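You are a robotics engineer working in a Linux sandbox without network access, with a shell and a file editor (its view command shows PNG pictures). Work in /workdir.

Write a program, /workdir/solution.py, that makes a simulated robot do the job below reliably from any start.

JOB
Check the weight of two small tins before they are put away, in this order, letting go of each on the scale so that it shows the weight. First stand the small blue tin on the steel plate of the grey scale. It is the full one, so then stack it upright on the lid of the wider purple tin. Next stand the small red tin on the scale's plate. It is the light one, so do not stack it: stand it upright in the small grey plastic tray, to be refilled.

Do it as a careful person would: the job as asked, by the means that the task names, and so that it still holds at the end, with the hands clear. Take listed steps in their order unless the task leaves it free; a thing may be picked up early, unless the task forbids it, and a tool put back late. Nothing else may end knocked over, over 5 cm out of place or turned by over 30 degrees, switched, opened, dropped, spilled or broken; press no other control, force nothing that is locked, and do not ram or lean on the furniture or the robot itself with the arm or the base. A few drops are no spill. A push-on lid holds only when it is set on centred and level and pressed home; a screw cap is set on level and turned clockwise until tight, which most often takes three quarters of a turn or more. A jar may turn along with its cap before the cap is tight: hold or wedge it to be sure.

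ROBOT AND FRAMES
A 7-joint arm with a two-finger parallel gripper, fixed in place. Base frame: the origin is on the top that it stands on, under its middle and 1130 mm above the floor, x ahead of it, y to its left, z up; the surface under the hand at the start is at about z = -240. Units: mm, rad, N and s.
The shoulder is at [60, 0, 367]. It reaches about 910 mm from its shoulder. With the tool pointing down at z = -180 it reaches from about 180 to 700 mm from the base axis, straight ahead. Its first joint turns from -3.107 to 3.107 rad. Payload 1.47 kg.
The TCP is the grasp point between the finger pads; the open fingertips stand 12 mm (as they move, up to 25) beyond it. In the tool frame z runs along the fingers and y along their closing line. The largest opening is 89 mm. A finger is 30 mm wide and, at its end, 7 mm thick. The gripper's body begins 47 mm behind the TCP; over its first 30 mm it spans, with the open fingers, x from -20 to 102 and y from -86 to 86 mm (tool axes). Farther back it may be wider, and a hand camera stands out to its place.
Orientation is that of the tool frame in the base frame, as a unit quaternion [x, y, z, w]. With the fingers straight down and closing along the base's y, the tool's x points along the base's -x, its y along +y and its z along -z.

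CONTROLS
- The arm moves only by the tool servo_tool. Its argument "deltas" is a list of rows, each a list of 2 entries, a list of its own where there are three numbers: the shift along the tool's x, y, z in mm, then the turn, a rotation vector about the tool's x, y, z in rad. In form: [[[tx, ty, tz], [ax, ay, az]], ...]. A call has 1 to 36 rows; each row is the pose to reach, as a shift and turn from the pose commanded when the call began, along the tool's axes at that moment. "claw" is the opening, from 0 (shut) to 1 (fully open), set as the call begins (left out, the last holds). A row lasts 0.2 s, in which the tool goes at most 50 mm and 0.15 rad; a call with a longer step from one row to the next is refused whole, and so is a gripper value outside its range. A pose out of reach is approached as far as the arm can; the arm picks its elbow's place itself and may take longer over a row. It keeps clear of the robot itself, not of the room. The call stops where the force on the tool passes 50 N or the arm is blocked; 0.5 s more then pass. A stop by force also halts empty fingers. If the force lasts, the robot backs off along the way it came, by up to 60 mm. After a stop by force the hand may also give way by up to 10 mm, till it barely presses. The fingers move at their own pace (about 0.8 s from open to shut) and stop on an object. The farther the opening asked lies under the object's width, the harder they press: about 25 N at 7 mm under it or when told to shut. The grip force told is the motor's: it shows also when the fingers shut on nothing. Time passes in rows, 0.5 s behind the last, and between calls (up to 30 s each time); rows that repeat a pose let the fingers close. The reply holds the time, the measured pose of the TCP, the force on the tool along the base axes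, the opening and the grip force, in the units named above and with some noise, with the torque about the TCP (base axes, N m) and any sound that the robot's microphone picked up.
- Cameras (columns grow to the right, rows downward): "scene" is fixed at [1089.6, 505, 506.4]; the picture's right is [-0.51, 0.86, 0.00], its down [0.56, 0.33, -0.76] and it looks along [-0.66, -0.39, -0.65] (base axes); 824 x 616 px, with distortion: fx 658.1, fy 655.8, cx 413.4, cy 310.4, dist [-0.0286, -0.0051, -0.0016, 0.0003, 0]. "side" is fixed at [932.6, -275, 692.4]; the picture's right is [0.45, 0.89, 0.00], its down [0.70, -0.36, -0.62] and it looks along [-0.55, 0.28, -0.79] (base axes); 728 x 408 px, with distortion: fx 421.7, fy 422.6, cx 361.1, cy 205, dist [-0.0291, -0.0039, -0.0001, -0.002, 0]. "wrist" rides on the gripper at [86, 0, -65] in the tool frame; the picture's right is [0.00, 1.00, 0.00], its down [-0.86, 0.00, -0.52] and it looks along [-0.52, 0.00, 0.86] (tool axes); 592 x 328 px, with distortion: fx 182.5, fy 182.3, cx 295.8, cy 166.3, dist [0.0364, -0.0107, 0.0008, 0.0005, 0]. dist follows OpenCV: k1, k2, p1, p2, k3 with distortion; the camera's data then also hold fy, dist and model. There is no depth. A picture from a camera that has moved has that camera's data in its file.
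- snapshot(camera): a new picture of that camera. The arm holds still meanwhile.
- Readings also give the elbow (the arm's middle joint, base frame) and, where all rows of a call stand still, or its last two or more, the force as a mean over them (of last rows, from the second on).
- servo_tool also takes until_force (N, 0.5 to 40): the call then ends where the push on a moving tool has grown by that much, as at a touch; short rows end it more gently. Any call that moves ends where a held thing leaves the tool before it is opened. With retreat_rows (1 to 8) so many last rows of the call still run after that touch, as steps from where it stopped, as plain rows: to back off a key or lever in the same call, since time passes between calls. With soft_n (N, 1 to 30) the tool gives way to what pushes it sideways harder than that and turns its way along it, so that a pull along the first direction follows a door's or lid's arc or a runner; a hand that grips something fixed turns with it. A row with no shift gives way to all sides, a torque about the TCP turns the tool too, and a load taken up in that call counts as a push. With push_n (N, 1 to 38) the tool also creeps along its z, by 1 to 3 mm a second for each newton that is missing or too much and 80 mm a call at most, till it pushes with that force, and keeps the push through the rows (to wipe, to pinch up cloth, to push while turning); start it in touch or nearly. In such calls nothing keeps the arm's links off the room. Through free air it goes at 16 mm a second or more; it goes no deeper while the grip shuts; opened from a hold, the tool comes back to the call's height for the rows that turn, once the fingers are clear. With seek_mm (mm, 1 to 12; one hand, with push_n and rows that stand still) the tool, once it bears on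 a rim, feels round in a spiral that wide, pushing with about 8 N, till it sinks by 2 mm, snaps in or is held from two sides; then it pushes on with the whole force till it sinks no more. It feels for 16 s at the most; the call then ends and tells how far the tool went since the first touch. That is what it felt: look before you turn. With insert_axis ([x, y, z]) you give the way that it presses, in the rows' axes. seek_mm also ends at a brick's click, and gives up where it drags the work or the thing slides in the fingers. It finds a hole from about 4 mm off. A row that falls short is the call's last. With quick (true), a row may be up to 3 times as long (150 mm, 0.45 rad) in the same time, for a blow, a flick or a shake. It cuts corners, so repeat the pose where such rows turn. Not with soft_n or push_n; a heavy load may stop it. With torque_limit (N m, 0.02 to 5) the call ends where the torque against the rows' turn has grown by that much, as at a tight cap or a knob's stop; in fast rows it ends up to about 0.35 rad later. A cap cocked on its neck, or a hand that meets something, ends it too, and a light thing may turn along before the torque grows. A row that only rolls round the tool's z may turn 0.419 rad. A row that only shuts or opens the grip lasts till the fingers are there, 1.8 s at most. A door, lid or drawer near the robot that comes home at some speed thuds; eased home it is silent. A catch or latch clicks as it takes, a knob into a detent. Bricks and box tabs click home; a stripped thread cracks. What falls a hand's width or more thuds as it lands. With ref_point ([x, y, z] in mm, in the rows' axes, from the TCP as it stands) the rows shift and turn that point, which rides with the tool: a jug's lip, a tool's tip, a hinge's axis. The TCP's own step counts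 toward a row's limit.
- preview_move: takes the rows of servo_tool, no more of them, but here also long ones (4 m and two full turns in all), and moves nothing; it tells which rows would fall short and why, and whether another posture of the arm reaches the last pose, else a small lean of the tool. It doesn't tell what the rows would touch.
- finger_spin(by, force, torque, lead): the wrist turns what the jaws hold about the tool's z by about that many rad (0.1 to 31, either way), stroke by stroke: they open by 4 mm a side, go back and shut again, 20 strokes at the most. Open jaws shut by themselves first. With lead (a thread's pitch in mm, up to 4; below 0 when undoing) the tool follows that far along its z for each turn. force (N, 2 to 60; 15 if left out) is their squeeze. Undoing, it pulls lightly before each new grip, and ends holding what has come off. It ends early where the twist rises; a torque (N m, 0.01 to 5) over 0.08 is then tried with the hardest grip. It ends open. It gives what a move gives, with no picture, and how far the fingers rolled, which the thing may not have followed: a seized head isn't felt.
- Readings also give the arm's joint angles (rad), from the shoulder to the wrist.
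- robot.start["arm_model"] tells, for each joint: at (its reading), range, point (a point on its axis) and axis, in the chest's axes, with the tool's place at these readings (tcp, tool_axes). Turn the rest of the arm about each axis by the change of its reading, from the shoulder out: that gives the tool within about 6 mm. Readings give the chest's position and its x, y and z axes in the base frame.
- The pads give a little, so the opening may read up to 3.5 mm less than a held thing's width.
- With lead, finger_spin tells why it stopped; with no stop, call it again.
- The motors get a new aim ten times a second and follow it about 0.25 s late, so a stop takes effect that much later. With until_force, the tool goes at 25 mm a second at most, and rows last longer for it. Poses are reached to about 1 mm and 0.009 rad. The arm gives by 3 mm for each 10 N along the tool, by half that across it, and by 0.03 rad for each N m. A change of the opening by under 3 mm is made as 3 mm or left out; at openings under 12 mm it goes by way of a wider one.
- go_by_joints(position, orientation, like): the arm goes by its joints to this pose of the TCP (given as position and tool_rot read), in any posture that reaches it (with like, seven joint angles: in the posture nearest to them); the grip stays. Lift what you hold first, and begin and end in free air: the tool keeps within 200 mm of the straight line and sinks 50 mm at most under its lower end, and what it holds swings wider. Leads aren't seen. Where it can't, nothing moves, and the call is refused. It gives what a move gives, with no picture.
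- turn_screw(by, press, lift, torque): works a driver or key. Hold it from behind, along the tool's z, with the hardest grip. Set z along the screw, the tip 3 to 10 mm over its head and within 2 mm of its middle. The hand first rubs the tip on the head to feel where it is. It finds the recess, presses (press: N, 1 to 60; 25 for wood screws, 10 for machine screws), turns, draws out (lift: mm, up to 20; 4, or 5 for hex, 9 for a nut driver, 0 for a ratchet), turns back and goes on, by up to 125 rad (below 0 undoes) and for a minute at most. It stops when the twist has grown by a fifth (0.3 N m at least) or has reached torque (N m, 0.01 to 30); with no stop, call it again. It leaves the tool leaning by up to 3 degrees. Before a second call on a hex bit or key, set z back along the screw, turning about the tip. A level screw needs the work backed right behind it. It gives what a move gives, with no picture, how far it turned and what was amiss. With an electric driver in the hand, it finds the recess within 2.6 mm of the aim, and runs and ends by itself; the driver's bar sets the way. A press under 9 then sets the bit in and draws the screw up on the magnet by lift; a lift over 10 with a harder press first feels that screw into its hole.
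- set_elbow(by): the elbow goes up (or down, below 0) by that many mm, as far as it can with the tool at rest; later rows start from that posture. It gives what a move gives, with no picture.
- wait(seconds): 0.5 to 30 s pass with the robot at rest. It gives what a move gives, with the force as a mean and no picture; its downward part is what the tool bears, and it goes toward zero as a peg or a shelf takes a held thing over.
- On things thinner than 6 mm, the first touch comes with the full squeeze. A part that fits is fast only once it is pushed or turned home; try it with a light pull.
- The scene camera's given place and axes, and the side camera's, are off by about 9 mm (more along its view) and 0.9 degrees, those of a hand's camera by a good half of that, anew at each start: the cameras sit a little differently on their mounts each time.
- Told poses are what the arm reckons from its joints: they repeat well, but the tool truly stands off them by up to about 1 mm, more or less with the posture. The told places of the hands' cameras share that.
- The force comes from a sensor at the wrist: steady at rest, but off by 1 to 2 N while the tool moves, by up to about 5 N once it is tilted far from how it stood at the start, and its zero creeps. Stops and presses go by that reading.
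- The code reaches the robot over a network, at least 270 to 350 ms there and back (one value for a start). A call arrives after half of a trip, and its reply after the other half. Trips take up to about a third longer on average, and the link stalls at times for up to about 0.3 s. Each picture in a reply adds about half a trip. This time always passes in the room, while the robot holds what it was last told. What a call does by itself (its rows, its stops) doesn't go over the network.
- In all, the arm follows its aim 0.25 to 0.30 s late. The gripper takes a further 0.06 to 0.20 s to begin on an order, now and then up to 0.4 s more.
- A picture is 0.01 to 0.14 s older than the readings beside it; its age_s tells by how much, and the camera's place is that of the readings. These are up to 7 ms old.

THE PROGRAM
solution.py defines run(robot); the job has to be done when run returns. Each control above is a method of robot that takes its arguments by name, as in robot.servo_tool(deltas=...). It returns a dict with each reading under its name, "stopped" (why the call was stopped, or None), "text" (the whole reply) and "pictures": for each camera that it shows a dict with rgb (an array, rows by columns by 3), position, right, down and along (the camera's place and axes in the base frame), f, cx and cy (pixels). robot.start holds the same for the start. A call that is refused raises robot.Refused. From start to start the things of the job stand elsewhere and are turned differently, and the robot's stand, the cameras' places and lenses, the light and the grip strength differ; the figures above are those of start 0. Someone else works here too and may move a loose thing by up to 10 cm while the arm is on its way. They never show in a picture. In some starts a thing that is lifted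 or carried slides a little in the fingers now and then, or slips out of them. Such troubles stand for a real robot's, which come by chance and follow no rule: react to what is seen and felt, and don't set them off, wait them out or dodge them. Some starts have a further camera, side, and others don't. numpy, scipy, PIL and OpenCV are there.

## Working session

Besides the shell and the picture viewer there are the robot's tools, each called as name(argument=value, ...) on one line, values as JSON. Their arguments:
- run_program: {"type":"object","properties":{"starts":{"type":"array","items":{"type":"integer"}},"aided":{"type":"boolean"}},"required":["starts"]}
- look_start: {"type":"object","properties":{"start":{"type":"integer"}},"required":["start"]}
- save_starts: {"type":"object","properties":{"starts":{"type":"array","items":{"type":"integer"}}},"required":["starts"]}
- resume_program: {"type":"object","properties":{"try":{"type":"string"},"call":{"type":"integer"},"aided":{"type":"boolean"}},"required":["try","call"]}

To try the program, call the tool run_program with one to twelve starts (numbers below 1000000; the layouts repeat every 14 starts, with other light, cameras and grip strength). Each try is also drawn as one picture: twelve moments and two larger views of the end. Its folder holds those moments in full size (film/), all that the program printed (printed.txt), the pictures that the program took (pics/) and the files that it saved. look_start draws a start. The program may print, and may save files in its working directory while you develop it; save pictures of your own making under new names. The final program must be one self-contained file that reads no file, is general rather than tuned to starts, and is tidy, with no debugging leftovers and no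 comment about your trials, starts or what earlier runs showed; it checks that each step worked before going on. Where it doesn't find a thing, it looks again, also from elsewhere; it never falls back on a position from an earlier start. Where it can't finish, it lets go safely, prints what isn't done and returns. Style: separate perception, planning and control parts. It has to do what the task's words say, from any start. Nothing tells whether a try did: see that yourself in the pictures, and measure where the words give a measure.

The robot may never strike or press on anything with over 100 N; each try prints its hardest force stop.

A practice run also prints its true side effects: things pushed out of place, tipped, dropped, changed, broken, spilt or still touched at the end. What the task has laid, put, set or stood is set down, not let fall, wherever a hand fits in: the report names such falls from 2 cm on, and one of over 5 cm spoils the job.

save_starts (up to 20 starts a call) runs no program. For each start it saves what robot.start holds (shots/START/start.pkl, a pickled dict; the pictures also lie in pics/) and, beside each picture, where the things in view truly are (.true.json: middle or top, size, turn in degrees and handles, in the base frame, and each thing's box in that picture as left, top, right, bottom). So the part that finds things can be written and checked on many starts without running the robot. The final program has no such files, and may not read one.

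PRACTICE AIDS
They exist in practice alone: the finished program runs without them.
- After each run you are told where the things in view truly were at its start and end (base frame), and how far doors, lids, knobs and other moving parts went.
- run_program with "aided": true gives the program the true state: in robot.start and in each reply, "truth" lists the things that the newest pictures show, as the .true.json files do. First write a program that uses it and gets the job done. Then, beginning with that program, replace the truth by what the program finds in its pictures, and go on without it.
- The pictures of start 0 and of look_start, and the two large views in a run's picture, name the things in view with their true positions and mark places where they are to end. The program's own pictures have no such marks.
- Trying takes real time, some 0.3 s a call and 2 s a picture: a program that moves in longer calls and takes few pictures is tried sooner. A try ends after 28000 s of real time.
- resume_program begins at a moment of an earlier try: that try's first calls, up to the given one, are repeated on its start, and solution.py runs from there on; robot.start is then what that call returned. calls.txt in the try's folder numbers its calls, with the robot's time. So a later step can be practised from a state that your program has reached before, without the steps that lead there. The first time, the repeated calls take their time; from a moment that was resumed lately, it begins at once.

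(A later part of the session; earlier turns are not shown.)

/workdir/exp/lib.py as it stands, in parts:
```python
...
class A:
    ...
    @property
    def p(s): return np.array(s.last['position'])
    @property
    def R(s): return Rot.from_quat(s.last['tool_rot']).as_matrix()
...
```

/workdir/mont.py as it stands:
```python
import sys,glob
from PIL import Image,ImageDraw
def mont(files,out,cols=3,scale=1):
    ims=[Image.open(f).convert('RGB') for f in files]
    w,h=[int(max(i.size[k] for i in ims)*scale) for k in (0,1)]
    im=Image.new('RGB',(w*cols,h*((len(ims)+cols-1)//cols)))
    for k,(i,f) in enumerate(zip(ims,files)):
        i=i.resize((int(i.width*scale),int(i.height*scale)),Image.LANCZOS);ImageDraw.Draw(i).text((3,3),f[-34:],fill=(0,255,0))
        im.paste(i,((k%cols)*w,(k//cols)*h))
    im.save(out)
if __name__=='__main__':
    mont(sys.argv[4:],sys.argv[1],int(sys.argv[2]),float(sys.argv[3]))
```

run_program(starts=[0,7,11,4,8,2], aided=true)

```text
start 0: the program ran to its end; ended at 41 s after 27 calls; force stops 0; side effects: none; picture: runs/004_start0/film.png
truly, at the start (base frame, mm): tin of metal polish middle [343.0, 483.0, -210.0], turned -20.0 degrees; scale pan top [672.0, 191.0, -194.0], turned 135.0 degrees; tin of car wax middle [403.0, 49.0, -215.0], turned -135.0 degrees; tin of valve compound middle [468.0, 386.0, -215.0], turned -149.0 degrees; screw tray top [605.0, -289.0, -236.0], turned 167.0 degrees; middle pipe clamp tail stop middle [124.0, 180.0, -198.0], slid to 0.0 (shut 0.0, open 540.0)
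truly, at the end (base frame, mm): tin of metal polish middle [343.0, 483.0, -210.0], turned -20.0 degrees; scale pan top [672.0, 191.0, -194.0], turned 135.0 degrees; tin of car wax middle [403.0, 49.0, -215.0], turned -135.0 degrees; tin of valve compound middle [468.0, 386.0, -215.0], turned -149.0 degrees; screw tray top [605.0, -289.0, -236.0], turned 167.0 degrees; tare button middle [711.0, 336.0, -184.0], slid to -0.0 (shut 0.0, open 6.0); scale plate middle [672.0, 191.0, -197.0], slid to 0.4 (shut 0.0, open 8.0); bench scale middle [686.0, 205.0, -216.0], turned 135.0 degrees; middle pipe clamp tail stop middle [124.0, 180.0, -198.0], slid to 0.0 (shut 0.0, open 540.0); sanding blank middle [587.0, -7.0, -225.0], turned -65.0 degrees; long pipe clamp middle [117.0, 499.0, -201.0], turned -45.0 degrees
truly, parts that move: middle pipe clamp tail stop slides from 0 (shut) to 540 (open) mm: 0 at the start, 0 to 0 on the way, 0 at the end; tare button slides from 0 (shut) to 6 (open) mm: -0 at the start, -0 to -0 on the way, -0 at the end; scale plate slides from 0 (shut) to 8 (open) mm: 0.4 at the start, 0.4 to 0.4 on the way, 0.4 at the end; lathe mandrel turns from 0 (shut) to 360 (open) degrees: 0 at the start, 0 to 0 on the way, 0 at the end; lathe speed dial turns from 0 (shut) to 180 (open) degrees: 0 at the start, 0 to 0 on the way, 0 at the end; lathe switch turns from 0 (shut) to 50 (open) degrees: -0 at the start, -0 to -0 on the way, -0 at the end; short pipe clamp tail stop slides from 0 (shut) to 370 (open) mm: 0 at the start, 0 to 0 on the way, 0 at the end
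, 0.559] stop None []
snapshot v4 real 2.4 t None p None F None T None op None None q None stop None ['wrist']
servo_tool  goal [ 510.7 -133.3  110. ] real 11.8 t 21.8 p [510.9, -133.0, 109.5] F [-0.7, 0.3, 0.0] T [-0.03, -0.07, -0.05] op 88.7 0.0 q [-1.436, 0.702, 0.803, 2.423, -1.098, -0.026, -0.129] stop None []
snapshot v5 real 2.9 t None p None F None T None op None None q None stop None ['wrist']
servo_tool  goal [ 598.35 -207.3   120.  ] real 9.1 t 24.5 p [598.0, -207.2, 120.0] F [-0.3, 0.2, 0.1] T [-0.02, -0.03, -0.02] op 88.7 0.0 q [-0.346, 0.553, -0.099, 2.236, -0.407, -0.201, 0.38] stop None []
snapshot v6 real 2.1 t None p None F None T None op None None q None stop None ['wrist']
servo_tool  goal [ 507.82 -237.47  120.  ] real 8.2 t 27.0 p [509.3, -238.2, 120.0] F [-0.1, 0.4, -0.1] T [-0.03, -0.03, -0.03] op 88.7 0.1 q [-0.328, 0.442, -0.244, 2.487, -0.375, -0.342, 0.356] stop None []
snapshot v7 real 2.7 t None p None F None T None op None None q None stop None ['wrist']
servo_tool  goal [ 596.17 -284.32  120.  ] real 6.0 t 29.0 p [596.9, -284.7, 119.7] F [0.4, 0.7, 0.2] T [-0.06, 0.03, -0.07] op 88.7 0.1 q [-0.508, 0.613, -0.051, 2.114, -0.424, -0.14, 0.38] stop None []
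snapshot v8 real 2.2 t None p None F None T None op None None q None stop None ['wrist']
servo_tool  goal [549.46 102.14 100.  ] real 10.4 t 32.1 p [548.6, 102.2, 99.5] F [-0.1, -0.5, -0.1] T [0.06, -0.03, 0.0] op 88.7 0.0 q [0.143, 0.436, -0.009, 2.4, -0.421, -0.052, 0.36] stop None []
servo_tool  goal [378.25  45.46 -90.  ] real 8.4 t 34.2 p [376.7, 46.0, -88.8] F [0.1, 0.2, -0.2] T [-0.02, 0.0, -0.01] op 88.7 0.1 q [0.408, 1.079, -0.265, 2.581, -0.281, -0.78, 0.394] stop None []
snapshot tin of car wax real 2.1 t None p None F None T None op None None q None stop None ['wrist']
servo_tool  goal [330.36 461.43 -90.  ] real 9.6 t 37.3 p [329.5, 461.9, -91.6] F [-0.5, -0.1, 0.1] T [0.02, -0.06, -0.02] op 88.7 0.0 q [1.098, 1.136, -0.077, 2.016, -0.113, -0.449, 0.148] stop None []
snapshot tin of metal polish real 2.6 t None p None F None T None op None None q None stop None ['wrist']
servo_tool  goal [449.84 368.82 -90.  ] real 9.1 t 40.2 p [449.0, 368.6, -90.2] F [-0.4, -0.1, -0.2] T [0.03, -0.05, -0.01] op 88.7 0.0 q [0.81, 1.131, -0.084, 2.012, -0.148, -0.438, 0.187] stop None []
snapshot tin of valve compound real 1.9 t None p None F None T None op None None q None stop None ['wrist']
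snapshot s real 3.6 t None p None F None T None op None None q None stop None ['scene']

start 7: the program ran to its end; ended at 45 s after 27 calls; force stops 0; side effects: none; picture: runs/004_start7/film.png
truly, at the start (base frame, mm): tin of metal polish middle [368.0, 462.0, -210.0], turned 70.0 degrees; scale pan top [672.0, 191.0, -194.0], turned 135.0 degrees; tin of car wax middle [414.0, 32.0, -215.0], turned -130.0 degrees; tin of valve compound middle [573.0, 425.0, -215.0], turned -88.0 degrees; screw tray top [602.0, -300.0, -236.0], turned -155.0 degrees; hex nut middle [226.0, -269.0, 5.0], turned -135.0 degrees; hex nut middle [191.0, -233.0, 5.0], turned -135.0 degrees; hex nut middle [156.0, -198.0, 4.0], turned -135.0 degrees; sanding blank middle [587.0, -7.0, -225.0], turned -65.0 degrees; lathe mandrel middle [713.0, -376.0, 50.0], turned to 0.0 degrees (shut 0.0, open 360.0); lathe speed dial middle [515.0, -479.0, 10.0], turned to 0.0 degrees (shut 0.0, open 180.0); screw tray middle [602.0, -300.0, -225.0], turned -155.0 degrees
truly, at the end (base frame, mm): tin of metal polish middle [368.0, 462.0, -210.0], turned 70.0 degrees; scale pan top [672.0, 191.0, -194.0], turned 135.0 degrees; tin of car wax middle [414.0, 32.0, -215.0], turned -130.0 degrees; tin of valve compound middle [573.0, 425.0, -215.0], turned -88.0 degrees; screw tray top [602.0, -300.0, -236.0], turned -155.0 degrees; tare button middle [711.0, 336.0, -184.0], slid to -0.0 (shut 0.0, open 6.0); scale plate middle [672.0, 191.0, -197.0], slid to 0.4 (shut 0.0, open 8.0); bench scale middle [686.0, 205.0, -216.0], turned 135.0 degrees; sanding blank middle [587.0, -7.0, -225.0], turned -65.0 degrees
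truly, parts that move: lathe mandrel turns from 0 (shut) to 360 (open) degrees: 0 at the start, 0 to 0 on the way, 0 at the end; lathe speed dial turns from 0 (shut) to 180 (open) degrees: 0 at the start, 0 to 0 on the way, 0 at the end; lathe switch turns from 0 (shut) to 50 (open) degrees: -0 at the start, -0 to -0 on the way, -0 at the end; tailstock crank turns from 0 (shut) to 1440 (open) degrees: 0 at the start, 0 to 0 on the way, 0 at the end; scale plate slides from 0 (shut) to 8 (open) mm: 0.4 at the start, 0.4 to 0.4 on the way, 0.4 at the end; tare button slides from 0 (shut) to 6 (open) mm: -0 at the start, -0 to -0 on the way, -0 at the end; middle pipe clamp tail stop slides from 0 (shut) to 540 (open) mm: 0 at the start, 0 to 0 on the way, 0 at the end; short pipe clamp tail stop slides from 0 (shut) to 370 (open) mm: 0 at the start, 0 to 0 on the way, 0 at the end
.011, 0.986, -0.888, 2.061, 1.084, 0.223, 0.178] stop None []
snapshot v4 real 2.9 t None p None F None T None op None None q None stop None ['wrist']
servo_tool  goal [524.05  74.53 100.  ] real 12.3 t 21.8 p [525.0, 74.7, 101.0] F [0.4, -0.2, -0.5] T [0.03, 0.04, 0.0] op 88.8 0.1 q [0.923, 0.504, -0.675, 2.325, 0.888, 0.361, -0.651] stop None []
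snapshot v5 real 1.9 t None p None F None T None op None None q None stop None ['wrist']
servo_tool  goal [553.68 264.36 100.  ] real 9.9 t 25.1 p [551.9, 265.2, 100.4] F [0.4, 0.3, -0.8] T [0.05, 0.05, 0.02] op 88.8 0.1 q [0.574, 0.572, -0.145, 2.049, 1.318, 0.476, -2.012] stop None []
snapshot v6 real 2.8 t None p None F None T None op None None q None stop None ['wrist']
servo_tool  goal [419.59 317.95 100.  ] real 11.7 t 28.9 p [420.4, 318.2, 100.4] F [-0.1, -0.4, -0.7] T [0.07, -0.04, 0.0] op 88.8 0.1 q [1.738, 0.663, -0.862, 2.297, 0.841, 0.353, 0.298] stop None []
snapshot v7 real 1.9 t None p None F None T None op None None q None stop None ['wrist']
servo_tool  goal [440.39 410.97 100.  ] real 8.7 t 31.9 p [440.1, 410.6, 100.0] F [0.3, 0.1, -0.7] T [0.04, 0.01, 0.0] op 88.8 0.0 q [0.644, 0.616, 0.335, 2.229, 0.77, -0.316, -0.768] stop None []
snapshot v8 real 2.8 t None p None F None T None op None None q None stop None ['wrist']
servo_tool  goal [553.67  79.29 100.  ] real 11.8 t 35.0 p [553.8, 78.9, 99.0] F [0.0, -0.1, -0.4] T [0.01, 0.0, -0.01] op 88.8 0.0 q [0.379, 0.454, -0.096, 2.347, 0.813, 0.0, -0.672] stop None []
servo_tool  goal [389.1   29.75 -90.  ] real 9.1 t 37.0 p [388.3, 30.5, -90.1] F [0.2, 0.0, -0.4] T [0.0, 0.03, 0.0] op 88.8 0.1 q [-0.333, 1.138, 0.422, 2.534, 0.435, -0.812, -0.635] stop None []
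snapshot tin of car wax real 3.1 t None p None F None T None op None None q None stop None ['wrist']
servo_tool  goal [354.13 441.2  -90.  ] real 13.2 t 41.0 p [354.1, 439.1, -90.9] F [0.4, 0.4, -0.6] T [-0.03, 0.06, -0.01] op 88.8 0.1 q [0.616, 1.244, 0.52, 1.944, 0.71, -0.586, -1.005] stop None []
snapshot tin of metal polish real 1.9 t None p None F None T None op None None q None stop None ['wrist']
servo_tool  goal [553.75 409.05 -90.  ] real 8.0 t 43.3 p [553.6, 410.5, -90.8] F [0.0, 0.2, -0.9] T [0.0, -0.01, -0.02] op 88.8 0.1 q [0.796, 1.281, 0.019, 1.464, 1.004, -0.066, -0.915] stop None []
snapshot tin of valve compound real 3.2 t None p None F None T None op None None q None stop None ['wrist']
snapshot s real 3.3 t None p None F None T None op None None q None stop None ['scene']

start 11: the program ran to its end; ended at 42 s after 27 calls; force stops 0; side effects: none; picture: runs/004_start11/film.png
truly, at the start (base frame, mm): tin of metal polish middle [372.0, 440.0, -210.0], turned 178.0 degrees; scale pan top [672.0, 191.0, -194.0], turned 135.0 degrees; tin of car wax middle [403.0, 50.0, -215.0], turned -135.0 degrees; tin of valve compound middle [545.0, 339.0, -215.0], turned 173.0 degrees; screw tray top [470.0, -133.0, -236.0], turned 43.0 degrees; middle pipe clamp tail stop middle [124.0, 180.0, -198.0], slid to 0.0 (shut 0.0, open 540.0); middle pipe clamp middle [32.0, 272.0, -201.0], turned -45.0 degrees; long pipe clamp middle [117.0, 499.0, -201.0], turned -45.0 degrees
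truly, at the end (base frame, mm): tin of metal polish middle [372.0, 440.0, -210.0], turned 178.0 degrees; scale pan top [672.0, 191.0, -194.0], turned 135.0 degrees; tin of car wax middle [403.0, 50.0, -215.0], turned -135.0 degrees; tin of valve compound middle [545.0, 339.0, -215.0], turned 173.0 degrees; screw tray top [470.0, -133.0, -236.0], turned 43.0 degrees; tare button middle [711.0, 336.0, -184.0], slid to -0.0 (shut 0.0, open 6.0); scale plate middle [672.0, 191.0, -197.0], slid to 0.4 (shut 0.0, open 8.0); bench scale middle [686.0, 205.0, -216.0], turned 135.0 degrees; sanding blank middle [587.0, -7.0, -225.0], turned -65.0 degrees; hex bolt middle [813.0, 39.0, -232.0], turned -95.0 degrees; middle pipe clamp tail stop middle [124.0, 180.0, -198.0], slid to 0.0 (shut 0.0, open 540.0)
truly, parts that move: middle pipe clamp tail stop slides from 0 (shut) to 540 (open) mm: 0 at the start, 0 to 0 on the way, 0 at the end; tare button slides from 0 (shut) to 6 (open) mm: -0 at the start, -0 to -0 on the way, -0 at the end; scale plate slides from 0 (shut) to 8 (open) mm: 0.4 at the start, 0.4 to 0.4 on the way, 0.4 at the end; tailstock crank turns from 0 (shut) to 1440 (open) degrees: 0 at the start, 0 to 0 on the way, 0 at the end; lathe mandrel turns from 0 (shut) to 360 (open) degrees: 0 at the start, 0 to 0 on the way, 0 at the end; lathe speed dial turns from 0 (shut) to 180 (open) degrees: 0 at the start, 0 to 0 on the way, 0 at the end; lathe switch turns from 0 (shut) to 50 (open) degrees: -0 at the start, -0 to -0 on the way, -0 at the end; short pipe clamp tail stop slides from 0 (shut) to 370 (open) mm: 0 at the start, 0 to 0 on the way, 0 at the end
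.131, 0.504, 0.08, 0.593] stop None []
snapshot v4 real 2.9 t None p None F None T None op None None q None stop None ['wrist']
servo_tool  goal [526.97 -53.31 110.  ] real 12.0 t 22.3 p [526.6, -52.0, 110.3] F [-0.2, -0.4, -0.3] T [0.06, -0.04, 0.01] op 88.9 0.1 q [-1.26, 0.698, 0.798, 2.423, -1.122, -0.031, -0.105] stop None []
snapshot v5 real 2.3 t None p None F None T None op None None q None stop None ['wrist']
servo_tool  goal [443.72 -75.26 120.  ] real 9.5 t 25.1 p [443.6, -76.7, 119.3] F [-0.5, -0.4, 0.7] T [0.06, 0.03, 0.04] op 88.9 0.1 q [-0.237, 0.258, 0.033, 2.89, -0.005, -0.539, -0.009] stop None []
snapshot v6 real 3.1 t None p None F None T None op None None q None stop None ['wrist']
servo_tool  goal [365.37 -99.06 120.  ] real 6.0 t 26.9 p [365.5, -98.3, 119.6] F [-0.2, -0.1, 0.7] T [0.03, 0.04, 0.03] op 88.9 0.0 q [-0.29, 0.209, -0.019, 3.108, 0.0, -0.719, 0.007] stop None []
snapshot v7 real 2.1 t None p None F None T None op None None q None stop None ['wrist']
servo_tool  goal [ 460.49 -129.91  120.  ] real 5.7 t 28.9 p [461.0, -130.5, 119.9] F [-0.5, -0.2, 0.2] T [0.01, -0.01, 0.03] op 88.9 0.1 q [-0.295, 0.302, -0.023, 2.796, -0.012, -0.497, 0.012] stop None []
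snapshot v8 real 2.2 t None p None F None T None op None None q None stop None ['wrist']
servo_tool  goal [546.82 114.06 100.  ] real 8.5 t 31.5 p [546.0, 115.1, 100.9] F [-0.4, 0.0, 0.4] T [0.01, -0.02, 0.0] op 88.9 0.0 q [0.258, 0.428, 0.002, 2.414, 0.157, -0.047, -0.131] stop None []
servo_tool  goal [378.26  46.39 -90.  ] real 10.5 t 34.3 p [379.1, 46.1, -89.3] F [-0.4, -0.2, 0.4] T [0.02, -0.02, 0.01] op 88.9 0.1 q [0.068, 1.056, 0.073, 2.588, 0.072, -0.77, -0.106] stop None []
snapshot tin of car wax real 2.0 t None p None F None T None op None None q None stop None ['wrist']
servo_tool  goal [357.54 419.61 -90.  ] real 11.3 t 38.0 p [358.7, 418.2, -90.9] F [-0.5, 0.3, -0.2] T [-0.02, -0.08, -0.03] op 88.9 0.1 q [0.817, 1.134, 0.182, 2.079, 0.25, -0.522, -0.337] stop None []
snapshot tin of metal polish real 2.5 t None p None F None T None op None None q None stop None ['wrist']
servo_tool  goal [524.51 324.68 -90.  ] real 9.3 t 41.0 p [522.8, 327.2, -89.7] F [-0.4, -0.2, -0.2] T [0.04, -0.06, 0.0] op 88.9 0.1 q [0.565, 1.159, 0.101, 1.897, 0.237, -0.354, -0.272] stop None []
snapshot tin of valve compound real 2.5 t None p None F None T None op None None q None stop None ['wrist']
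snapshot s real 3.5 t None p None F None T None op None None q None stop None ['scene']

start 4: the program ran to its end; ended at 42 s after 27 calls; force stops 0; side effects: none; picture: runs/004_start4/film.png
truly, at the start (base frame, mm): tin of metal polish middle [414.0, 501.0, -210.0], turned -89.0 degrees; scale pan top [672.0, 262.0, -194.0], turned 135.0 degrees; tin of car wax middle [403.0, 120.0, -215.0], turned -135.0 degrees; tin of valve compound middle [585.0, 460.0, -215.0], turned 50.0 degrees; screw tray top [690.0, -41.0, -236.0], turned 71.0 degrees; middle pipe clamp tail stop middle [124.0, 251.0, -198.0], slid to 0.0 (shut 0.0, open 540.0); hex nut middle [156.0, -127.0, 4.0], turned -135.0 degrees; hex nut middle [191.0, -163.0, 5.0], turned -135.0 degrees
truly, at the end (base frame, mm): tin of metal polish middle [414.0, 501.0, -210.0], turned -89.0 degrees; scale pan top [672.0, 262.0, -194.0], turned 135.0 degrees; tin of car wax middle [403.0, 120.0, -215.0], turned -135.0 degrees; tin of valve compound middle [585.0, 460.0, -215.0], turned 50.0 degrees; screw tray top [690.0, -41.0, -236.0], turned 71.0 degrees; tare button middle [711.0, 407.0, -184.0], slid to -0.0 (shut 0.0, open 6.0); scale plate middle [672.0, 262.0, -197.0], slid to 0.4 (shut 0.0, open 8.0); bench scale middle [686.0, 276.0, -216.0], turned 135.0 degrees; sanding blank middle [587.0, 64.0, -225.0], turned -65.0 degrees; hex bolt middle [813.0, 110.0, -232.0], turned -95.0 degrees
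truly, parts that move: middle pipe clamp tail stop slides from 0 (shut) to 540 (open) mm: 0 at the start, 0 to 0 on the way, 0 at the end; tare button slides from 0 (shut) to 6 (open) mm: -0 at the start, -0 to -0 on the way, -0 at the end; scale plate slides from 0 (shut) to 8 (open) mm: 0.4 at the start, 0.4 to 0.4 on the way, 0.4 at the end; tailstock crank turns from 0 (shut) to 1440 (open) degrees: 0 at the start, 0 to 0 on the way, 0 at the end; lathe mandrel turns from 0 (shut) to 360 (open) degrees: 0 at the start, 0 to 0 on the way, 0 at the end; lathe speed dial turns from 0 (shut) to 180 (open) degrees: 0 at the start, 0 to 0 on the way, 0 at the end; short pipe clamp tail stop slides from 0 (shut) to 370 (open) mm: 0 at the start, 0 to 0 on the way, 0 at the end
-0.693, 2.159, 0.026, 0.044, 0.972] stop None []
snapshot v4 real 2.5 t None p None F None T None op None None q None stop None ['wrist']
servo_tool  goal [525.72  63.26 110.  ] real 13.0 t 21.7 p [525.8, 63.7, 110.0] F [0.0, -1.9, -1.7] T [0.35, -0.1, 0.11] op 88.8 0.1 q [-0.19, 0.572, -0.068, 2.21, -1.705, -0.511, 0.724] stop None []
snapshot v5 real 3.0 t None p None F None T None op None None q None stop None ['wrist']
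servo_tool  goal [650.44  32.51 120.  ] real 9.6 t 24.5 p [650.2, 31.7, 119.6] F [-0.1, -1.8, -0.2] T [0.21, -0.03, 0.13] op 88.8 0.0 q [-0.066, 0.602, -0.035, 2.053, -1.171, -0.103, 1.056] stop None []
snapshot v6 real 2.1 t None p None F None T None op None None q None stop None ['wrist']
servo_tool  goal [580.23 -33.86 120.  ] real 5.6 t 26.3 p [580.3, -33.4, 119.7] F [0.0, -1.8, -0.5] T [0.23, -0.05, 0.14] op 88.8 0.1 q [0.375, 0.562, -0.639, 2.347, -0.956, -0.419, 0.979] stop None []
snapshot v7 real 2.2 t None p None F None T None op None None q None stop None ['wrist']
servo_tool  goal [680.02 -40.35 120.  ] real 6.1 t 28.4 p [680.3, -40.7, 120.0] F [0.0, -1.9, 0.2] T [0.24, 0.01, 0.14] op 88.8 0.1 q [-0.304, 0.665, 0.12, 1.953, -1.096, -0.01, 0.935] stop None []
snapshot v8 real 2.9 t None p None F None T None op None None q None stop None ['wrist']
servo_tool  goal [523.87 186.61 100.  ] real 11.2 t 31.8 p [524.7, 186.1, 99.9] F [-0.1, -1.2, -0.6] T [0.19, -0.05, 0.07] op 88.8 0.0 q [-0.08, 0.487, 0.314, 2.295, -1.141, 0.082, 0.92] stop None []
servo_tool  goal [379.4  111.74 -90.  ] real 10.1 t 34.8 p [379.0, 113.2, -90.6] F [0.0, -1.2, -0.4] T [0.18, -0.01, 0.07] op 88.8 0.0 q [-0.33, 0.991, 0.408, 2.299, -2.574, 0.417, 2.114] stop None []
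snapshot tin of car wax real 2.6 t None p None F None T None op None None q None stop None ['wrist']
servo_tool  goal [399.57 480.58 -90.  ] real 9.1 t 37.8 p [398.0, 480.8, -89.9] F [0.0, -1.8, -1.6] T [0.33, -0.07, 0.07] op 88.8 0.1 q [0.41, 1.288, 0.48, 1.595, -1.977, 0.281, 1.442] stop None []
snapshot tin of metal polish real 2.0 t None p None F None T None op None None q None stop None ['wrist']
servo_tool  goal [566.2  443.52 -90.  ] real 9.7 t 40.9 p [565.4, 443.9, -90.1] F [-0.1, -1.7, -1.3] T [0.28, -0.07, 0.09] op 88.8 0.1 q [0.284, 1.442, 0.483, 1.269, -1.496, 0.278, 0.965] stop None []
snapshot tin of valve compound real 3.3 t None p None F None T None op None None q None stop None ['wrist']
snapshot s real 3.8 t None p None F None T None op None None q None stop None ['scene']

start 8: the program ran to its end; ended at 44 s after 27 calls; force stops 0; side effects: none; picture: runs/004_start8/film.png
truly, at the start (base frame, mm): tin of metal polish middle [515.0, 462.0, -210.0], turned 52.0 degrees; scale pan top [672.0, 191.0, -194.0], turned 135.0 degrees; tin of car wax middle [441.0, 24.0, -215.0], turned -42.0 degrees; tin of valve compound middle [430.0, 518.0, -215.0], turned 132.0 degrees; screw tray top [745.0, -58.0, -236.0], turned -46.0 degrees; sanding blank middle [587.0, -7.0, -225.0], turned -65.0 degrees; tailstock crank middle [985.0, -104.0, 61.0], turned to 0.0 degrees (shut 0.0, open 1440.0); screw tray middle [745.0, -58.0, -225.0], turned -46.0 degrees; lathe mandrel middle [713.0, -376.0, 50.0], turned to 0.0 degrees (shut 0.0, open 360.0); scale plate middle [672.0, 191.0, -197.0], slid to 0.4 (shut 0.0, open 8.0); hex bolt middle [813.0, 39.0, -232.0], turned -95.0 degrees; bench scale middle [686.0, 205.0, -216.0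], turned 135.0 degrees
truly, at the end (base frame, mm): tin of metal polish middle [515.0, 462.0, -210.0], turned 52.0 degrees; scale pan top [672.0, 191.0, -194.0], turned 135.0 degrees; tin of car wax middle [441.0, 24.0, -215.0], turned -42.0 degrees; tin of valve compound middle [430.0, 518.0, -215.0], turned 132.0 degrees; screw tray top [745.0, -58.0, -236.0], turned -46.0 degrees; tare button middle [711.0, 336.0, -184.0], slid to -0.0 (shut 0.0, open 6.0); long pipe clamp middle [117.0, 499.0, -201.0], turned -45.0 degrees; scale plate middle [672.0, 191.0, -197.0], slid to 0.4 (shut 0.0, open 8.0); bench scale middle [686.0, 205.0, -216.0], turned 135.0 degrees; middle pipe clamp tail stop middle [124.0, 180.0, -198.0], slid to 0.0 (shut 0.0, open 540.0); short pipe clamp tail stop middle [-18.0, 492.0, -198.0], slid to 0.0 (shut 0.0, open 370.0)
truly, parts that move: tailstock crank turns from 0 (shut) to 1440 (open) degrees: 0 at the start, 0 to 0 on the way, 0 at the end; lathe mandrel turns from 0 (shut) to 360 (open) degrees: 0 at the start, 0 to 0 on the way, 0 at the end; scale plate slides from 0 (shut) to 8 (open) mm: 0.4 at the start, 0.4 to 0.4 on the way, 0.4 at the end; tare button slides from 0 (shut) to 6 (open) mm: -0 at the start, -0 to -0 on the way, -0 at the end; middle pipe clamp tail stop slides from 0 (shut) to 540 (open) mm: 0 at the start, 0 to 0 on the way, 0 at the end; short pipe clamp tail stop slides from 0 (shut) to 370 (open) mm: 0 at the start, 0 to 0 on the way, 0 at the end
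6, -0.745, 2.124, 0.595, 0.087, 0.522] stop None []
snapshot v4 real 2.4 t None p None F None T None op None None q None stop None ['wrist']
servo_tool  goal [494.12 180.12 100.  ] real 9.7 t 20.1 p [493.5, 180.8, 100.5] F [-0.1, -0.1, -0.1] T [0.02, 0.0, 0.01] op 88.7 0.1 q [0.674, 0.384, -0.23, 2.391, 0.347, 0.209, -0.262] stop None []
snapshot v5 real 2.2 t None p None F None T None op None None q None stop None ['wrist']
servo_tool  goal [511.78 330.91 100.  ] real 11.1 t 23.6 p [513.2, 330.0, 99.5] F [-0.2, -0.1, 0.2] T [0.03, -0.03, -0.02] op 88.7 0.0 q [-0.112, 0.709, 0.682, 2.155, 0.321, 0.113, -1.346] stop None []
snapshot v6 real 3.0 t None p None F None T None op None None q None stop None ['wrist']
servo_tool  goal [404.24 334.51 100.  ] real 12.2 t 27.7 p [404.1, 335.0, 100.8] F [0.3, 0.0, -0.3] T [0.01, 0.03, -0.01] op 88.7 0.0 q [1.709, 0.602, -0.785, 2.32, 0.672, 0.293, 0.426] stop None []
snapshot v7 real 2.1 t None p None F None T None op None None q None stop None ['wrist']
servo_tool  goal [420.65 428.41 100.  ] real 11.9 t 31.7 p [420.1, 428.6, 98.5] F [0.0, -0.4, -0.3] T [0.08, -0.01, 0.01] op 88.7 0.0 q [0.784, 0.59, 0.159, 2.283, 0.349, -0.283, -0.342] stop None []
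snapshot v8 real 3.2 t None p None F None T None op None None q None stop None ['wrist']
servo_tool  goal [521.83 191.62 100.  ] real 10.8 t 34.7 p [521.6, 191.7, 101.6] F [0.0, -0.1, -0.6] T [0.02, -0.02, 0.0] op 88.7 0.1 q [0.478, 0.431, -0.019, 2.405, 0.363, -0.049, -0.3] stop None []
servo_tool  goal [416.05  22.43 -90.  ] real 9.5 t 36.8 p [416.2, 23.6, -91.1] F [0.2, 0.0, -0.6] T [-0.01, 0.01, 0.0] op 88.7 0.1 q [-0.124, 1.045, 0.206, 2.496, 0.243, -0.668, -0.312] stop None []
snapshot tin of car wax real 3.9 t None p None F None T None op None None q None stop None ['wrist']
servo_tool  goal [497.46 444.19 -90.  ] real 10.9 t 40.4 p [495.6, 445.2, -90.9] F [-0.3, 0.0, -0.4] T [0.04, -0.05, -0.01] op 88.7 0.0 q [0.792, 1.236, 0.084, 1.648, 0.429, -0.19, -0.435] stop None []
snapshot tin of metal polish real 2.5 t None p None F None T None op None None q None stop None ['wrist']
servo_tool  goal [415.47 497.66 -90.  ] real 7.0 t 42.7 p [416.5, 496.8, -91.2] F [0.2, -0.2, -0.4] T [0.05, 0.01, 0.0] op 88.7 0.0 q [0.939, 1.222, 0.093, 1.696, 0.421, -0.234, -0.431] stop None []
snapshot tin of valve compound real 3.2 t None p None F None T None op None None q None stop None ['wrist']
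snapshot s real 3.6 t None p None F None T None op None None q None stop None ['scene']

start 2: the program ran to its end; ended at 42 s after 27 calls; force stops 0; side effects: none; picture: runs/004_start2/film.png
truly, at the start (base frame, mm): tin of metal polish middle [528.0, 320.0, -210.0], turned -117.0 degrees; scale pan top [672.0, 191.0, -194.0], turned 135.0 degrees; tin of car wax middle [375.0, 82.0, -215.0], turned 41.0 degrees; tin of valve compound middle [398.0, 398.0, -215.0], turned 138.0 degrees; screw tray top [558.0, -262.0, -236.0], turned -71.0 degrees; long pipe clamp middle [117.0, 499.0, -201.0], turned -45.0 degrees; middle pipe clamp tail stop middle [124.0, 180.0, -198.0], slid to 0.0 (shut 0.0, open 540.0)
truly, at the end (base frame, mm): tin of metal polish middle [528.0, 320.0, -210.0], turned -117.0 degrees; scale pan top [672.0, 191.0, -194.0], turned 135.0 degrees; tin of car wax middle [375.0, 82.0, -215.0], turned 41.0 degrees; tin of valve compound middle [398.0, 398.0, -215.0], turned 138.0 degrees; screw tray top [558.0, -262.0, -236.0], turned -71.0 degrees; middle pipe clamp tail stop middle [124.0, 180.0, -198.0], slid to 0.0 (shut 0.0, open 540.0); tare button middle [711.0, 336.0, -184.0], slid to -0.0 (shut 0.0, open 6.0); scale plate middle [672.0, 191.0, -197.0], slid to 0.4 (shut 0.0, open 8.0); long pipe clamp middle [117.0, 499.0, -201.0], turned -45.0 degrees; bench scale middle [686.0, 205.0, -216.0], turned 135.0 degrees; middle pipe clamp middle [32.0, 272.0, -201.0], turned -45.0 degrees; short pipe clamp tail stop middle [-18.0, 492.0, -198.0], slid to 0.0 (shut 0.0, open 370.0)
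truly, parts that move: middle pipe clamp tail stop slides from 0 (shut) to 540 (open) mm: 0 at the start, 0 to 0 on the way, 0 at the end; tare button slides from 0 (shut) to 6 (open) mm: -0 at the start, -0 to -0 on the way, -0 at the end; scale plate slides from 0 (shut) to 8 (open) mm: 0.4 at the start, 0.4 to 0.4 on the way, 0.4 at the end; lathe mandrel turns from 0 (shut) to 360 (open) degrees: 0 at the start, 0 to 0 on the way, 0 at the end; tailstock crank turns from 0 (shut) to 1440 (open) degrees: 0 at the start, 0 to 0 on the way, 0 at the end; lathe speed dial turns from 0 (shut) to 180 (open) degrees: 0 at the start, 0 to 0 on the way, 0 at the end; lathe switch turns from 0 (shut) to 50 (open) degrees: -0 at the start, -0 to -0 on the way, -0 at the end; short pipe clamp tail stop slides from 0 (shut) to 370 (open) mm: 0 at the start, 0 to 0 on the way, 0 at the end
0.796, 2.096, 0.824, 0.129, 0.347] stop None []
snapshot v4 real 2.3 t None p None F None T None op None None q None stop None ['wrist']
servo_tool  goal [ 511.13 -131.83  110.  ] real 11.7 t 21.4 p [511.2, -130.5, 110.9] F [0.3, 0.0, 0.1] T [0.0, 0.06, 0.01] op 88.8 0.1 q [-1.372, 0.632, 0.791, 2.491, -0.695, -0.08, -0.454] stop None []
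snapshot v5 real 2.8 t None p None F None T None op None None q None stop None ['wrist']
servo_tool  goal [ 548.41 -186.25  120.  ] real 12.3 t 24.9 p [547.5, -186.5, 118.6] F [0.5, -0.5, -0.3] T [0.05, 0.04, 0.02] op 88.8 0.0 q [-0.419, 0.457, 0.077, 2.452, 0.115, -0.307, -0.112] stop None []
snapshot v6 real 2.2 t None p None F None T None op None None q None stop None ['wrist']
servo_tool  goal [ 460.65 -210.78  120.  ] real 5.5 t 26.6 p [461.1, -210.0, 119.6] F [1.1, -0.1, -0.5] T [0.02, 0.09, -0.02] op 88.8 0.0 q [-0.562, 0.347, 0.091, 2.695, 0.059, -0.443, -0.065] stop None []
snapshot v7 real 2.8 t None p None F None T None op None None q None stop None ['wrist']
servo_tool  goal [ 549.15 -257.34  120.  ] real 6.2 t 28.7 p [549.2, -258.8, 120.2] F [0.3, -0.7, -0.6] T [0.06, 0.0, 0.03] op 88.8 0.1 q [-0.508, 0.506, 0.04, 2.342, 0.089, -0.248, -0.08] stop None []
snapshot v8 real 2.2 t None p None F None T None op None None q None stop None ['wrist']
servo_tool  goal [556.3  60.7 100. ] real 11.5 t 32.2 p [554.9, 60.0, 99.7] F [0.3, -0.2, 0.1] T [0.02, 0.05, 0.0] op 88.8 0.2 q [0.148, 0.431, -0.007, 2.417, 0.115, -0.052, -0.098] stop None []
servo_tool  goal [350.81  75.7  -90.  ] real 10.6 t 35.0 p [351.6, 76.5, -90.1] F [0.4, -0.1, 0.2] T [0.01, 0.07, 0.0] op 88.8 0.0 q [0.138, 1.087, 0.105, 2.628, 0.091, -0.838, -0.147] stop None []
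snapshot tin of car wax real 1.9 t None p None F None T None op None None q None stop None ['wrist']
servo_tool  goal [507.36 305.89 -90.  ] real 10.1 t 38.3 p [505.9, 305.6, -91.0] F [0.3, 0.1, 0.0] T [-0.01, 0.04, 0.01] op 88.8 0.1 q [0.532, 1.14, 0.113, 1.99, 0.209, -0.428, -0.253] stop None []
snapshot tin of metal polish real 2.7 t None p None F None T None op None None q None stop None ['wrist']
servo_tool  goal [381.82 378.94 -90.  ] real 6.5 t 40.5 p [382.3, 378.7, -89.0] F [0.7, 0.4, 0.2] T [-0.05, 0.1, 0.0] op 88.8 0.1 q [0.742, 1.119, 0.164, 2.14, 0.213, -0.564, -0.291] stop None []
snapshot tin of valve compound real 2.3 t None p None F None T None op None None q None stop None ['wrist']
snapshot s real 3.5 t None p None F None T None op None None q None stop None ['scene']
```

```bash
ls /workdir/runs
```

```text
002_start3
003_start3
004_start0
004_start11
004_start2
004_start4
004_start7
004_start8
```

```bash
cd /workdir; python3 mont.py pics/a.png 3 1 $(ls runs/004_start7/pics/*wrist.png | tail -12)
```

```text
(no output)
```

View /workdir/pics/a.png

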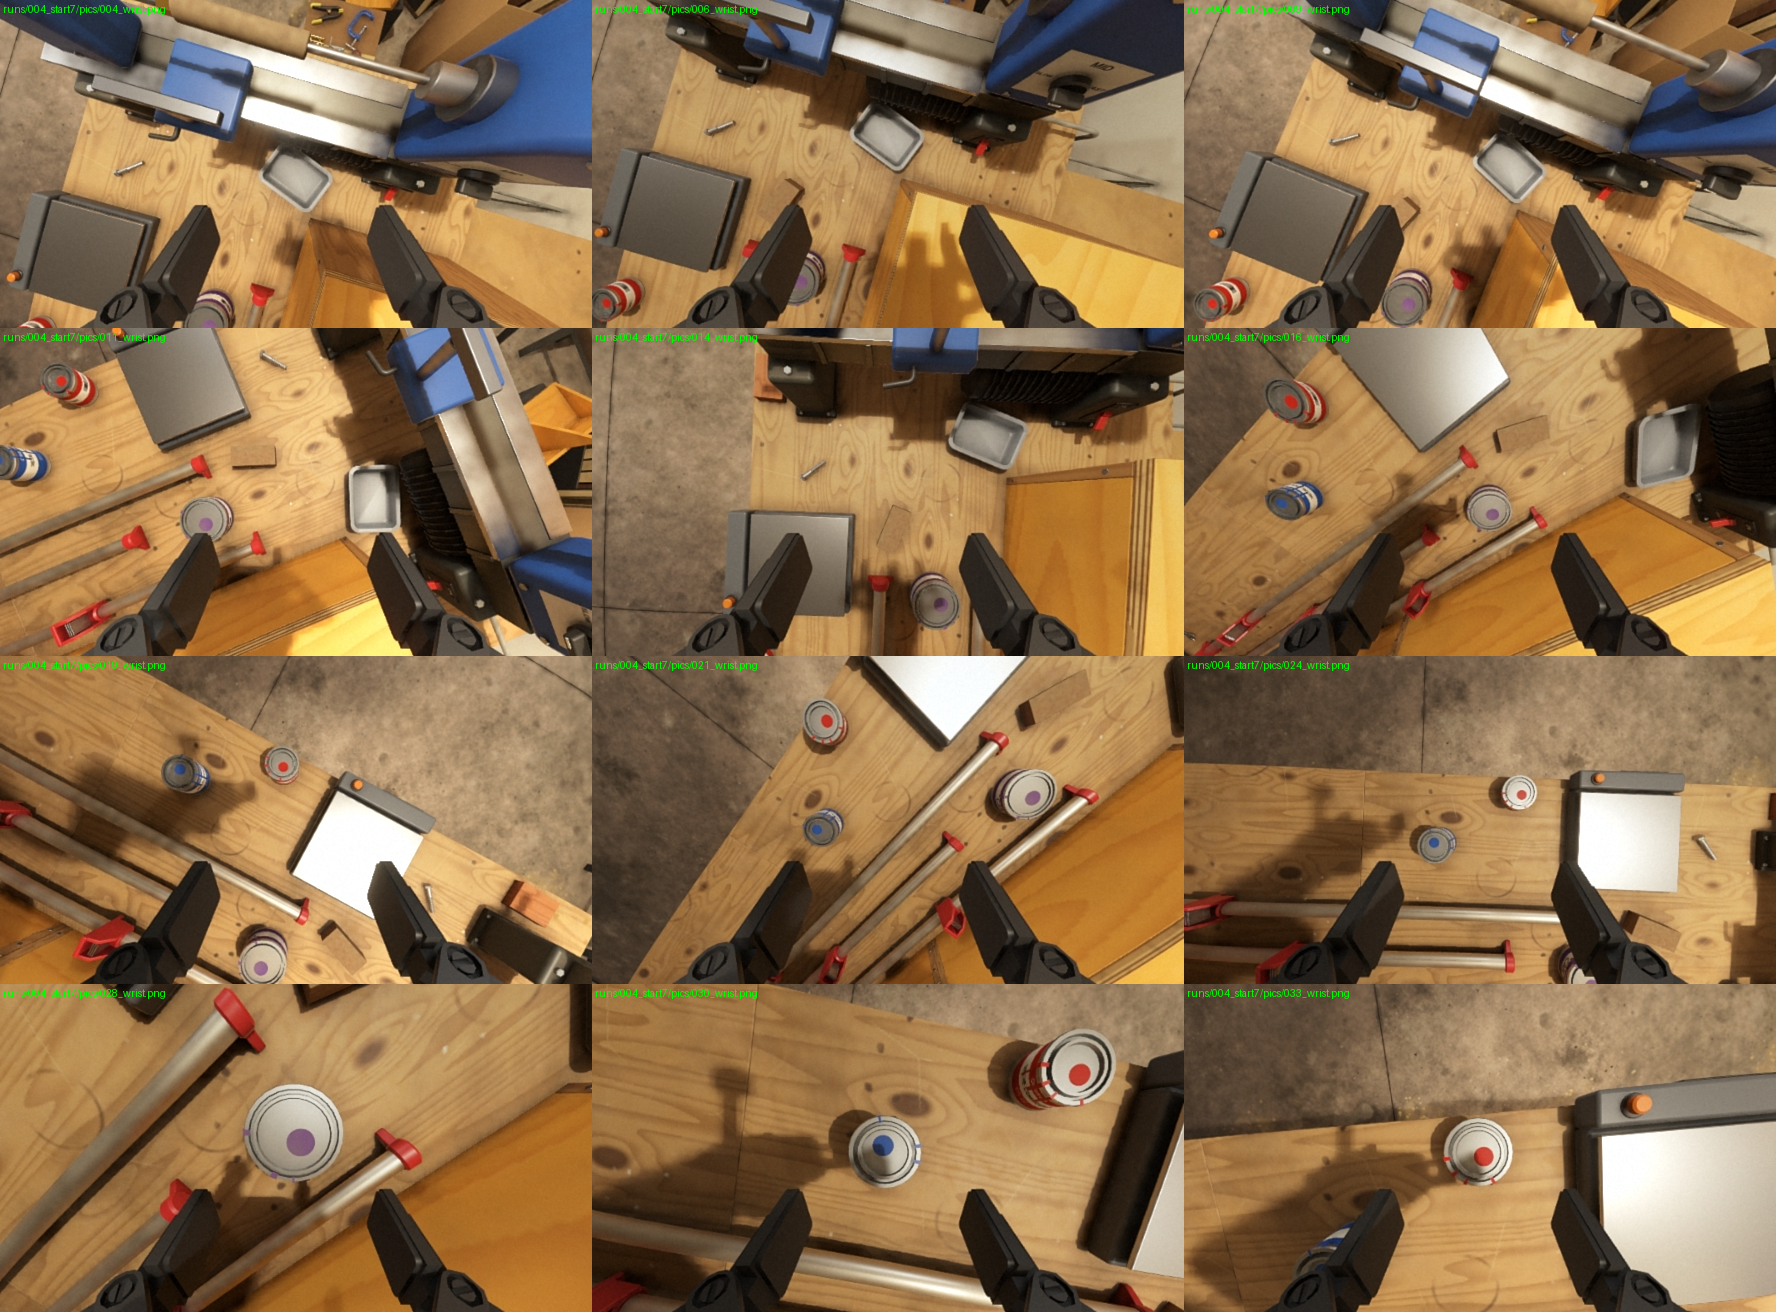

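```bash
cd /workdir; mkdir -p dev; cat > dev/p1.py <<'E'
import itertools
import cv2
import numpy as np
from scipy.optimize import least_squares
from scipy.spatial.transform import Rotation

def unit(v):
    v = np.asarray(v, float)
    return v / np.linalg.norm(v, axis=-1, keepdims=True)

def box_corners(low, high):
    return np.array(list(itertools.product(*zip(low, high))), float)

class View:
    def __init__(self, camera, picture, mount):
        self.camera = camera
        self.rgb = np.asarray(picture["rgb"], np.float32)
        self.height, self.width = self.rgb.shape[:2]
        self.focal = np.array([picture["f"], picture.get("fy", picture["f"])], float)
        self.centre = np.array([picture["cx"], picture["cy"]], float)
        self.dist = np.array(picture.get("dist", np.zeros(5)), float)
        self.told_origin = np.array(picture["position"], float)
        self.told_axes = Rotation.from_matrix([picture[k] for k in ("right", "down", "along")]).as_matrix()
        self.mount = mount
        self.valid = np.ones((self.height, self.width), np.uint8)

    def placed(self, mount):
        return (self.told_origin + mount[:3] @ self.told_axes,
                Rotation.from_rotvec(mount[3:6]).as_matrix() @ self.told_axes)

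    @property
    def origin(self):
        return self.placed(self.mount)[0]

    def project(self, points):
        origin, axes = self.placed(self.mount)
        local = (np.asarray(points, np.float32) - origin.astype(np.float32)) @ axes.T.astype(np.float32)
        depth = np.maximum(local[..., 2], 1e-3)
        x, y = np.clip(local[..., 0] / depth, -2.2, 2.2), np.clip(local[..., 1] / depth, -2.2, 2.2)
        k1, k2, p1, p2, k3 = self.dist.tolist()
        r2 = x * x + y * y
        s = np.minimum(r2, 4.0)
        gain = 1 + s * (k1 + s * (k2 + s * k3))
        u = x * gain + 2 * p1 * x * y + p2 * (r2 + 2 * x * x)
        v = y * gain + 2 * p2 * x * y + p1 * (r2 + 2 * y * y)
        return (np.stack([u, v], -1) * self.focal + self.centre).astype(np.float32)

    def local_rays(self, pixels):
        matrix = np.array([[self.focal[0], 0, self.centre[0]], [0, self.focal[1], self.centre[1]], [0, 0, 1]])
        flat = cv2.undistortPoints(np.asarray(pixels, float).reshape(-1, 1, 2), matrix, self.dist)[:, 0]
        return np.c_[flat, np.ones(len(flat))].reshape(np.shape(pixels)[:-1] + (3,))

    def sample(self, image, points):
        pixels = self.project(points)
        return (cv2.remap(image, pixels, None, cv2.INTER_LINEAR), cv2.remap(self.valid, pixels, None, cv2.INTER_NEAREST) > 0)

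    def hide(self, points, grow=6):
        hull = cv2.convexHull(self.project(points)).astype(np.int32)
        cv2.fillConvexPoly(self.valid, hull, 0)
        cv2.polylines(self.valid, [hull], True, 0, 2 * grow)

def plane_grid(low, high, step, z):
    x, y = np.meshgrid(np.arange(low[0], high[0], step), np.arange(low[1], high[1], step))
    return np.stack([x, y, np.full_like(x, z)], -1).astype(np.float32)

def hit_plane(origin, rays, z):
    return origin + rays * ((z - origin[2]) / rays[..., 2:])

def texture(view, grid):
    grey, seen = view.sample(np.log(view.rgb.mean(2) + 8), grid)
    detail = cv2.GaussianBlur(grey, (0, 0), 0.8) - cv2.GaussianBlur(grey, (0, 0), 4)
    detail /= np.sqrt(cv2.GaussianBlur(detail ** 2, (0, 0), 4)) + 0.01
    return detail, cv2.erode(seen.astype(np.uint8), np.ones((25, 25), np.uint8))

def match_patches(first, second, search, half=11):
    (a, seen_a), (b, seen_b) = first, second
    both = seen_a & seen_b
    edge = half + search
    both[:edge] = both[-edge - 1:] = both[:, :edge] = both[:, -edge - 1:] = 0
    corners = cv2.goodFeaturesToTrack(a, 120, 0.02, 14, mask=both, blockSize=15) if both.any() else None
    found = []
    for x, y in ([] if corners is None else corners[:, 0].astype(int)):
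        score = cv2.matchTemplate(b[y - edge:y + edge + 1, x - edge:x + edge + 1],
                                  a[y - half:y + half + 1, x - half:x + half + 1], cv2.TM_CCOEFF_NORMED)
        _, best, _, (i, j) = cv2.minMaxLoc(score)
        if best > 0.7 and 0 < i < 2 * search and 0 < j < 2 * search:
            near = score[j - 1:j + 2, i - 1:i + 2]
            slope = np.array([near[1, 2] - near[1, 0], near[2, 1] - near[0, 1]]) / 2
            twist = (near[2, 2] + near[0, 0] - near[0, 2] - near[2, 0]) / 4
            bend = np.array([[near[1, 2] + near[1, 0] - 2 * best, twist], [twist, near[2, 1] + near[0, 1] - 2 * best]])
            if np.linalg.eigvalsh(bend)[1] < -0.03:
                dx, dy = np.array([i, j]) - search - np.linalg.solve(bend, slope)
                found.append((x, y, x + dx, y + dy))
    return np.array(found).reshape(-1, 4)

def calibrate(views, mounts, bench, low, high, step=2.0, log=None):
    names = sorted({v.camera for v in views})
    pairs = [(a, b) for a, b in itertools.combinations(range(len(views)), 2) if "wrist" in (views[a].camera, views[b].camera)]
    spread = np.r_[np.tile([6, 6, 8, .01, .01, .01], len(names)), 10]
    start = np.r_[np.zeros(6 * len(names)), bench]
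    for search, scales in ((18, (8, 3, 1.5)), (4, (1.5, 0.7))):
        grid = plane_grid(low, high, step, bench)
        flat = [texture(v, grid) for v in views]
        matches = []
        for a, b in pairs:
            found = match_patches(flat[a], flat[b], search)
            if len(found) > 3:
                points = [np.c_[low + found[:, k:k + 2] * step, np.full(len(found), bench)] for k in (0, 2)]
                matches.append([(i, views[i].local_rays(views[i].project(p))) for i, p in zip((a, b), points)])

        def gaps(x):
            places = [v.placed(x[6 * names.index(v.camera):][:6]) for v in views]
            hits = [[hit_plane(places[i][0], rays @ places[i][1], x[-1])[:, :2] for i, rays in pair] for pair in matches]
            return np.concatenate([p - q for p, q in hits])

        x = np.r_[np.concatenate([mounts[n] for n in names]), bench]
        for scale in scales:
            for _ in range(3):
                weight = 1 / (1 + (np.linalg.norm(gaps(x), axis=1, keepdims=True) / scale) ** 2)
                x = least_squares(lambda y: np.r_[(gaps(y) * weight).ravel() / 2, (y - start) / spread], x, x_scale=spread, max_nfev=4).x
        for k, name in enumerate(names):
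            mounts[name][:] = x[6 * k:6 * k + 6]
        bench = x[-1]
        g=np.linalg.norm(gaps(x), axis=1)
        if log: log(len(g), (g<1.5).sum(), np.median(g[g<3]))
    return bench
E
cat > dev/t1.py <<'E'
import sys,pickle,time;sys.path.insert(0,'dev')
from p1 import *
np.set_printoptions(precision=2,suppress=True,linewidth=160)
def load(s,run='004'):
    L=pickle.load(open(f'runs/{run}_start{s}/log.pkl','rb'))
    st=pickle.load(open(f'shots/{s}/start.pkl','rb'))
    mounts={n:np.zeros(6) for n in ('wrist','scene','side')}
    V={}
    for tag,d in [('start',st)]+L:
        for c,p in d['pictures'].items():
            v=View(c,p,mounts[c]);V[tag if tag!='start' else 'start_'+c]=v
            rd=d.get('reading',d)
            v.tcp=np.array(rd['position']);v.R=Rotation.from_quat(rd['tool_rot']).as_matrix();v.q=rd['joint angles']
            if c=='wrist':
                for sg in (-1,1):
                    v.hide(v.tcp+np.r_[box_corners((-18,sg*42,-50),(18,sg*56,15)),box_corners((-18,sg*42,-60),(18,sg*88,-35))]@v.R.T)
                v.hide(v.tcp+box_corners((-20,-60,-60),(22,60,-45))@v.R.T)
    return V,mounts,L[-1][1]['alltruth']
if __name__=='__main__':
  for s in (0,7,11,4,8,2):
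    V,m,T=load(s)
    vs=[v for k,v in V.items() if k[0]=='v' or k.startswith('start')]
    t=time.time()
    b=calibrate(vs,m,-240.,np.array([150,-400]),np.array([900,700]),log=print)
    print(s,b,{k:v*[1,1,1,57.3,57.3,57.3] for k,v in m.items()},time.time()-t)
    pickle.dump((m,b),open(f'dev/cal{s}.pkl','wb'))
    ims=[]
    for n in ['tin of car wax','tin of metal polish','tin of valve compound']:
        c=T[n]['centre'];z=T[n]['foot_top_z'][1]
        g=plane_grid((c[0]-60,c[1]-60),(c[0]+60,c[1]+60),.4,z)
        im=V[n].sample(V[n].rgb,g)[0].astype(np.uint8).copy()
        cv2.circle(im,(150,150),int(T[n]['size'][1]/2/.4),(0,255,0),1);ims.append(im)
    cv2.imwrite(f'pics/c{s}.png',np.vstack(ims)[...,::-1])
  cv2.imwrite('pics/a.png',np.hstack([cv2.imread(f'pics/c{s}.png') for s in (0,7,11,4,8,2)]))
E
python3 dev/t1.py
```

```text
2243 1544 0.6138287699269445
2060 1595 0.4720788039203633
0 -240.78166445304845 {'wrist': array([ 3.38,  1.66,  5.15,  0.18, -0.09, -0.11]), 'scene': array([ -5.13,  -3.15, -10.94,  -0.45,  -0.42,  -0.14]), 'side': array([ 0.03,  1.85,  5.43, -0.24, -0.49, -0.09])} 12.390817403793335
2591 1819 0.6498974594923284
2475 1811 0.5183763045967184
7 -240.22998045545094 {'wrist': array([ 2.74,  2.11,  3.25,  0.26, -0.13,  0.15]), 'scene': array([ 5.94, -5.97,  3.38, -0.12,  0.28, -0.23]), 'side': array([ 0.93,  2.21, -2.14,  0.46, -0.5 ,  0.12])} 12.37431526184082
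2841 1601 0.9685898470837476
2518 1603 0.8830990605014928
11 -240.10152716676706 {'wrist': array([ 7.13, -1.58, -4.93,  0.43,  0.13,  0.22]), 'scene': array([ 3.9 , -0.05,  8.49,  0.38, -0.3 , -0.42]), 'side': array([ 4.21, -2.64, 15.92,  0.03,  0.05, -0.07])} 13.966069459915161
2565 1739 0.6205784090978583
2322 1819 0.5081991502676504
4 -240.2727962267378 {'wrist': array([-1.19,  0.24,  3.51,  0.2 ,  0.18,  0.05]), 'scene': array([ 0.46,  0.56,  5.24, -0.22, -0.44, -0.3 ]), 'side': array([ 1.97, -0.07, -8.2 ,  0.21, -0.08,  0.5 ])} 14.14529299736023
1922 1239 0.6799715161753228
1729 1281 0.5636189099283624
8 -240.7603412749775 {'wrist': array([  3.62,   3.59, -11.25,  -0.63,  -0.22,  -0.09]), 'scene': array([-5.48,  8.33, -2.07, -0.22,  0.06,  0.16]), 'side': array([-4.65, -0.05, -1.35,  0.24, -0.29, -0.03])} 13.154630422592163
2415 1712 0.7399003203345069
2219 1716 0.6039446597030677
2 -241.32615147415737 {'wrist': array([ 5.66,  2.8 , 12.08, -0.3 ,  0.01,  0.07]), 'scene': array([ 5.28, -1.33, -1.06, -0.26, -0.66,  0.01]), 'side': array([ 0.41,  4.23, -3.96,  0.04, -0.28,  0.46])} 13.120159387588501
```

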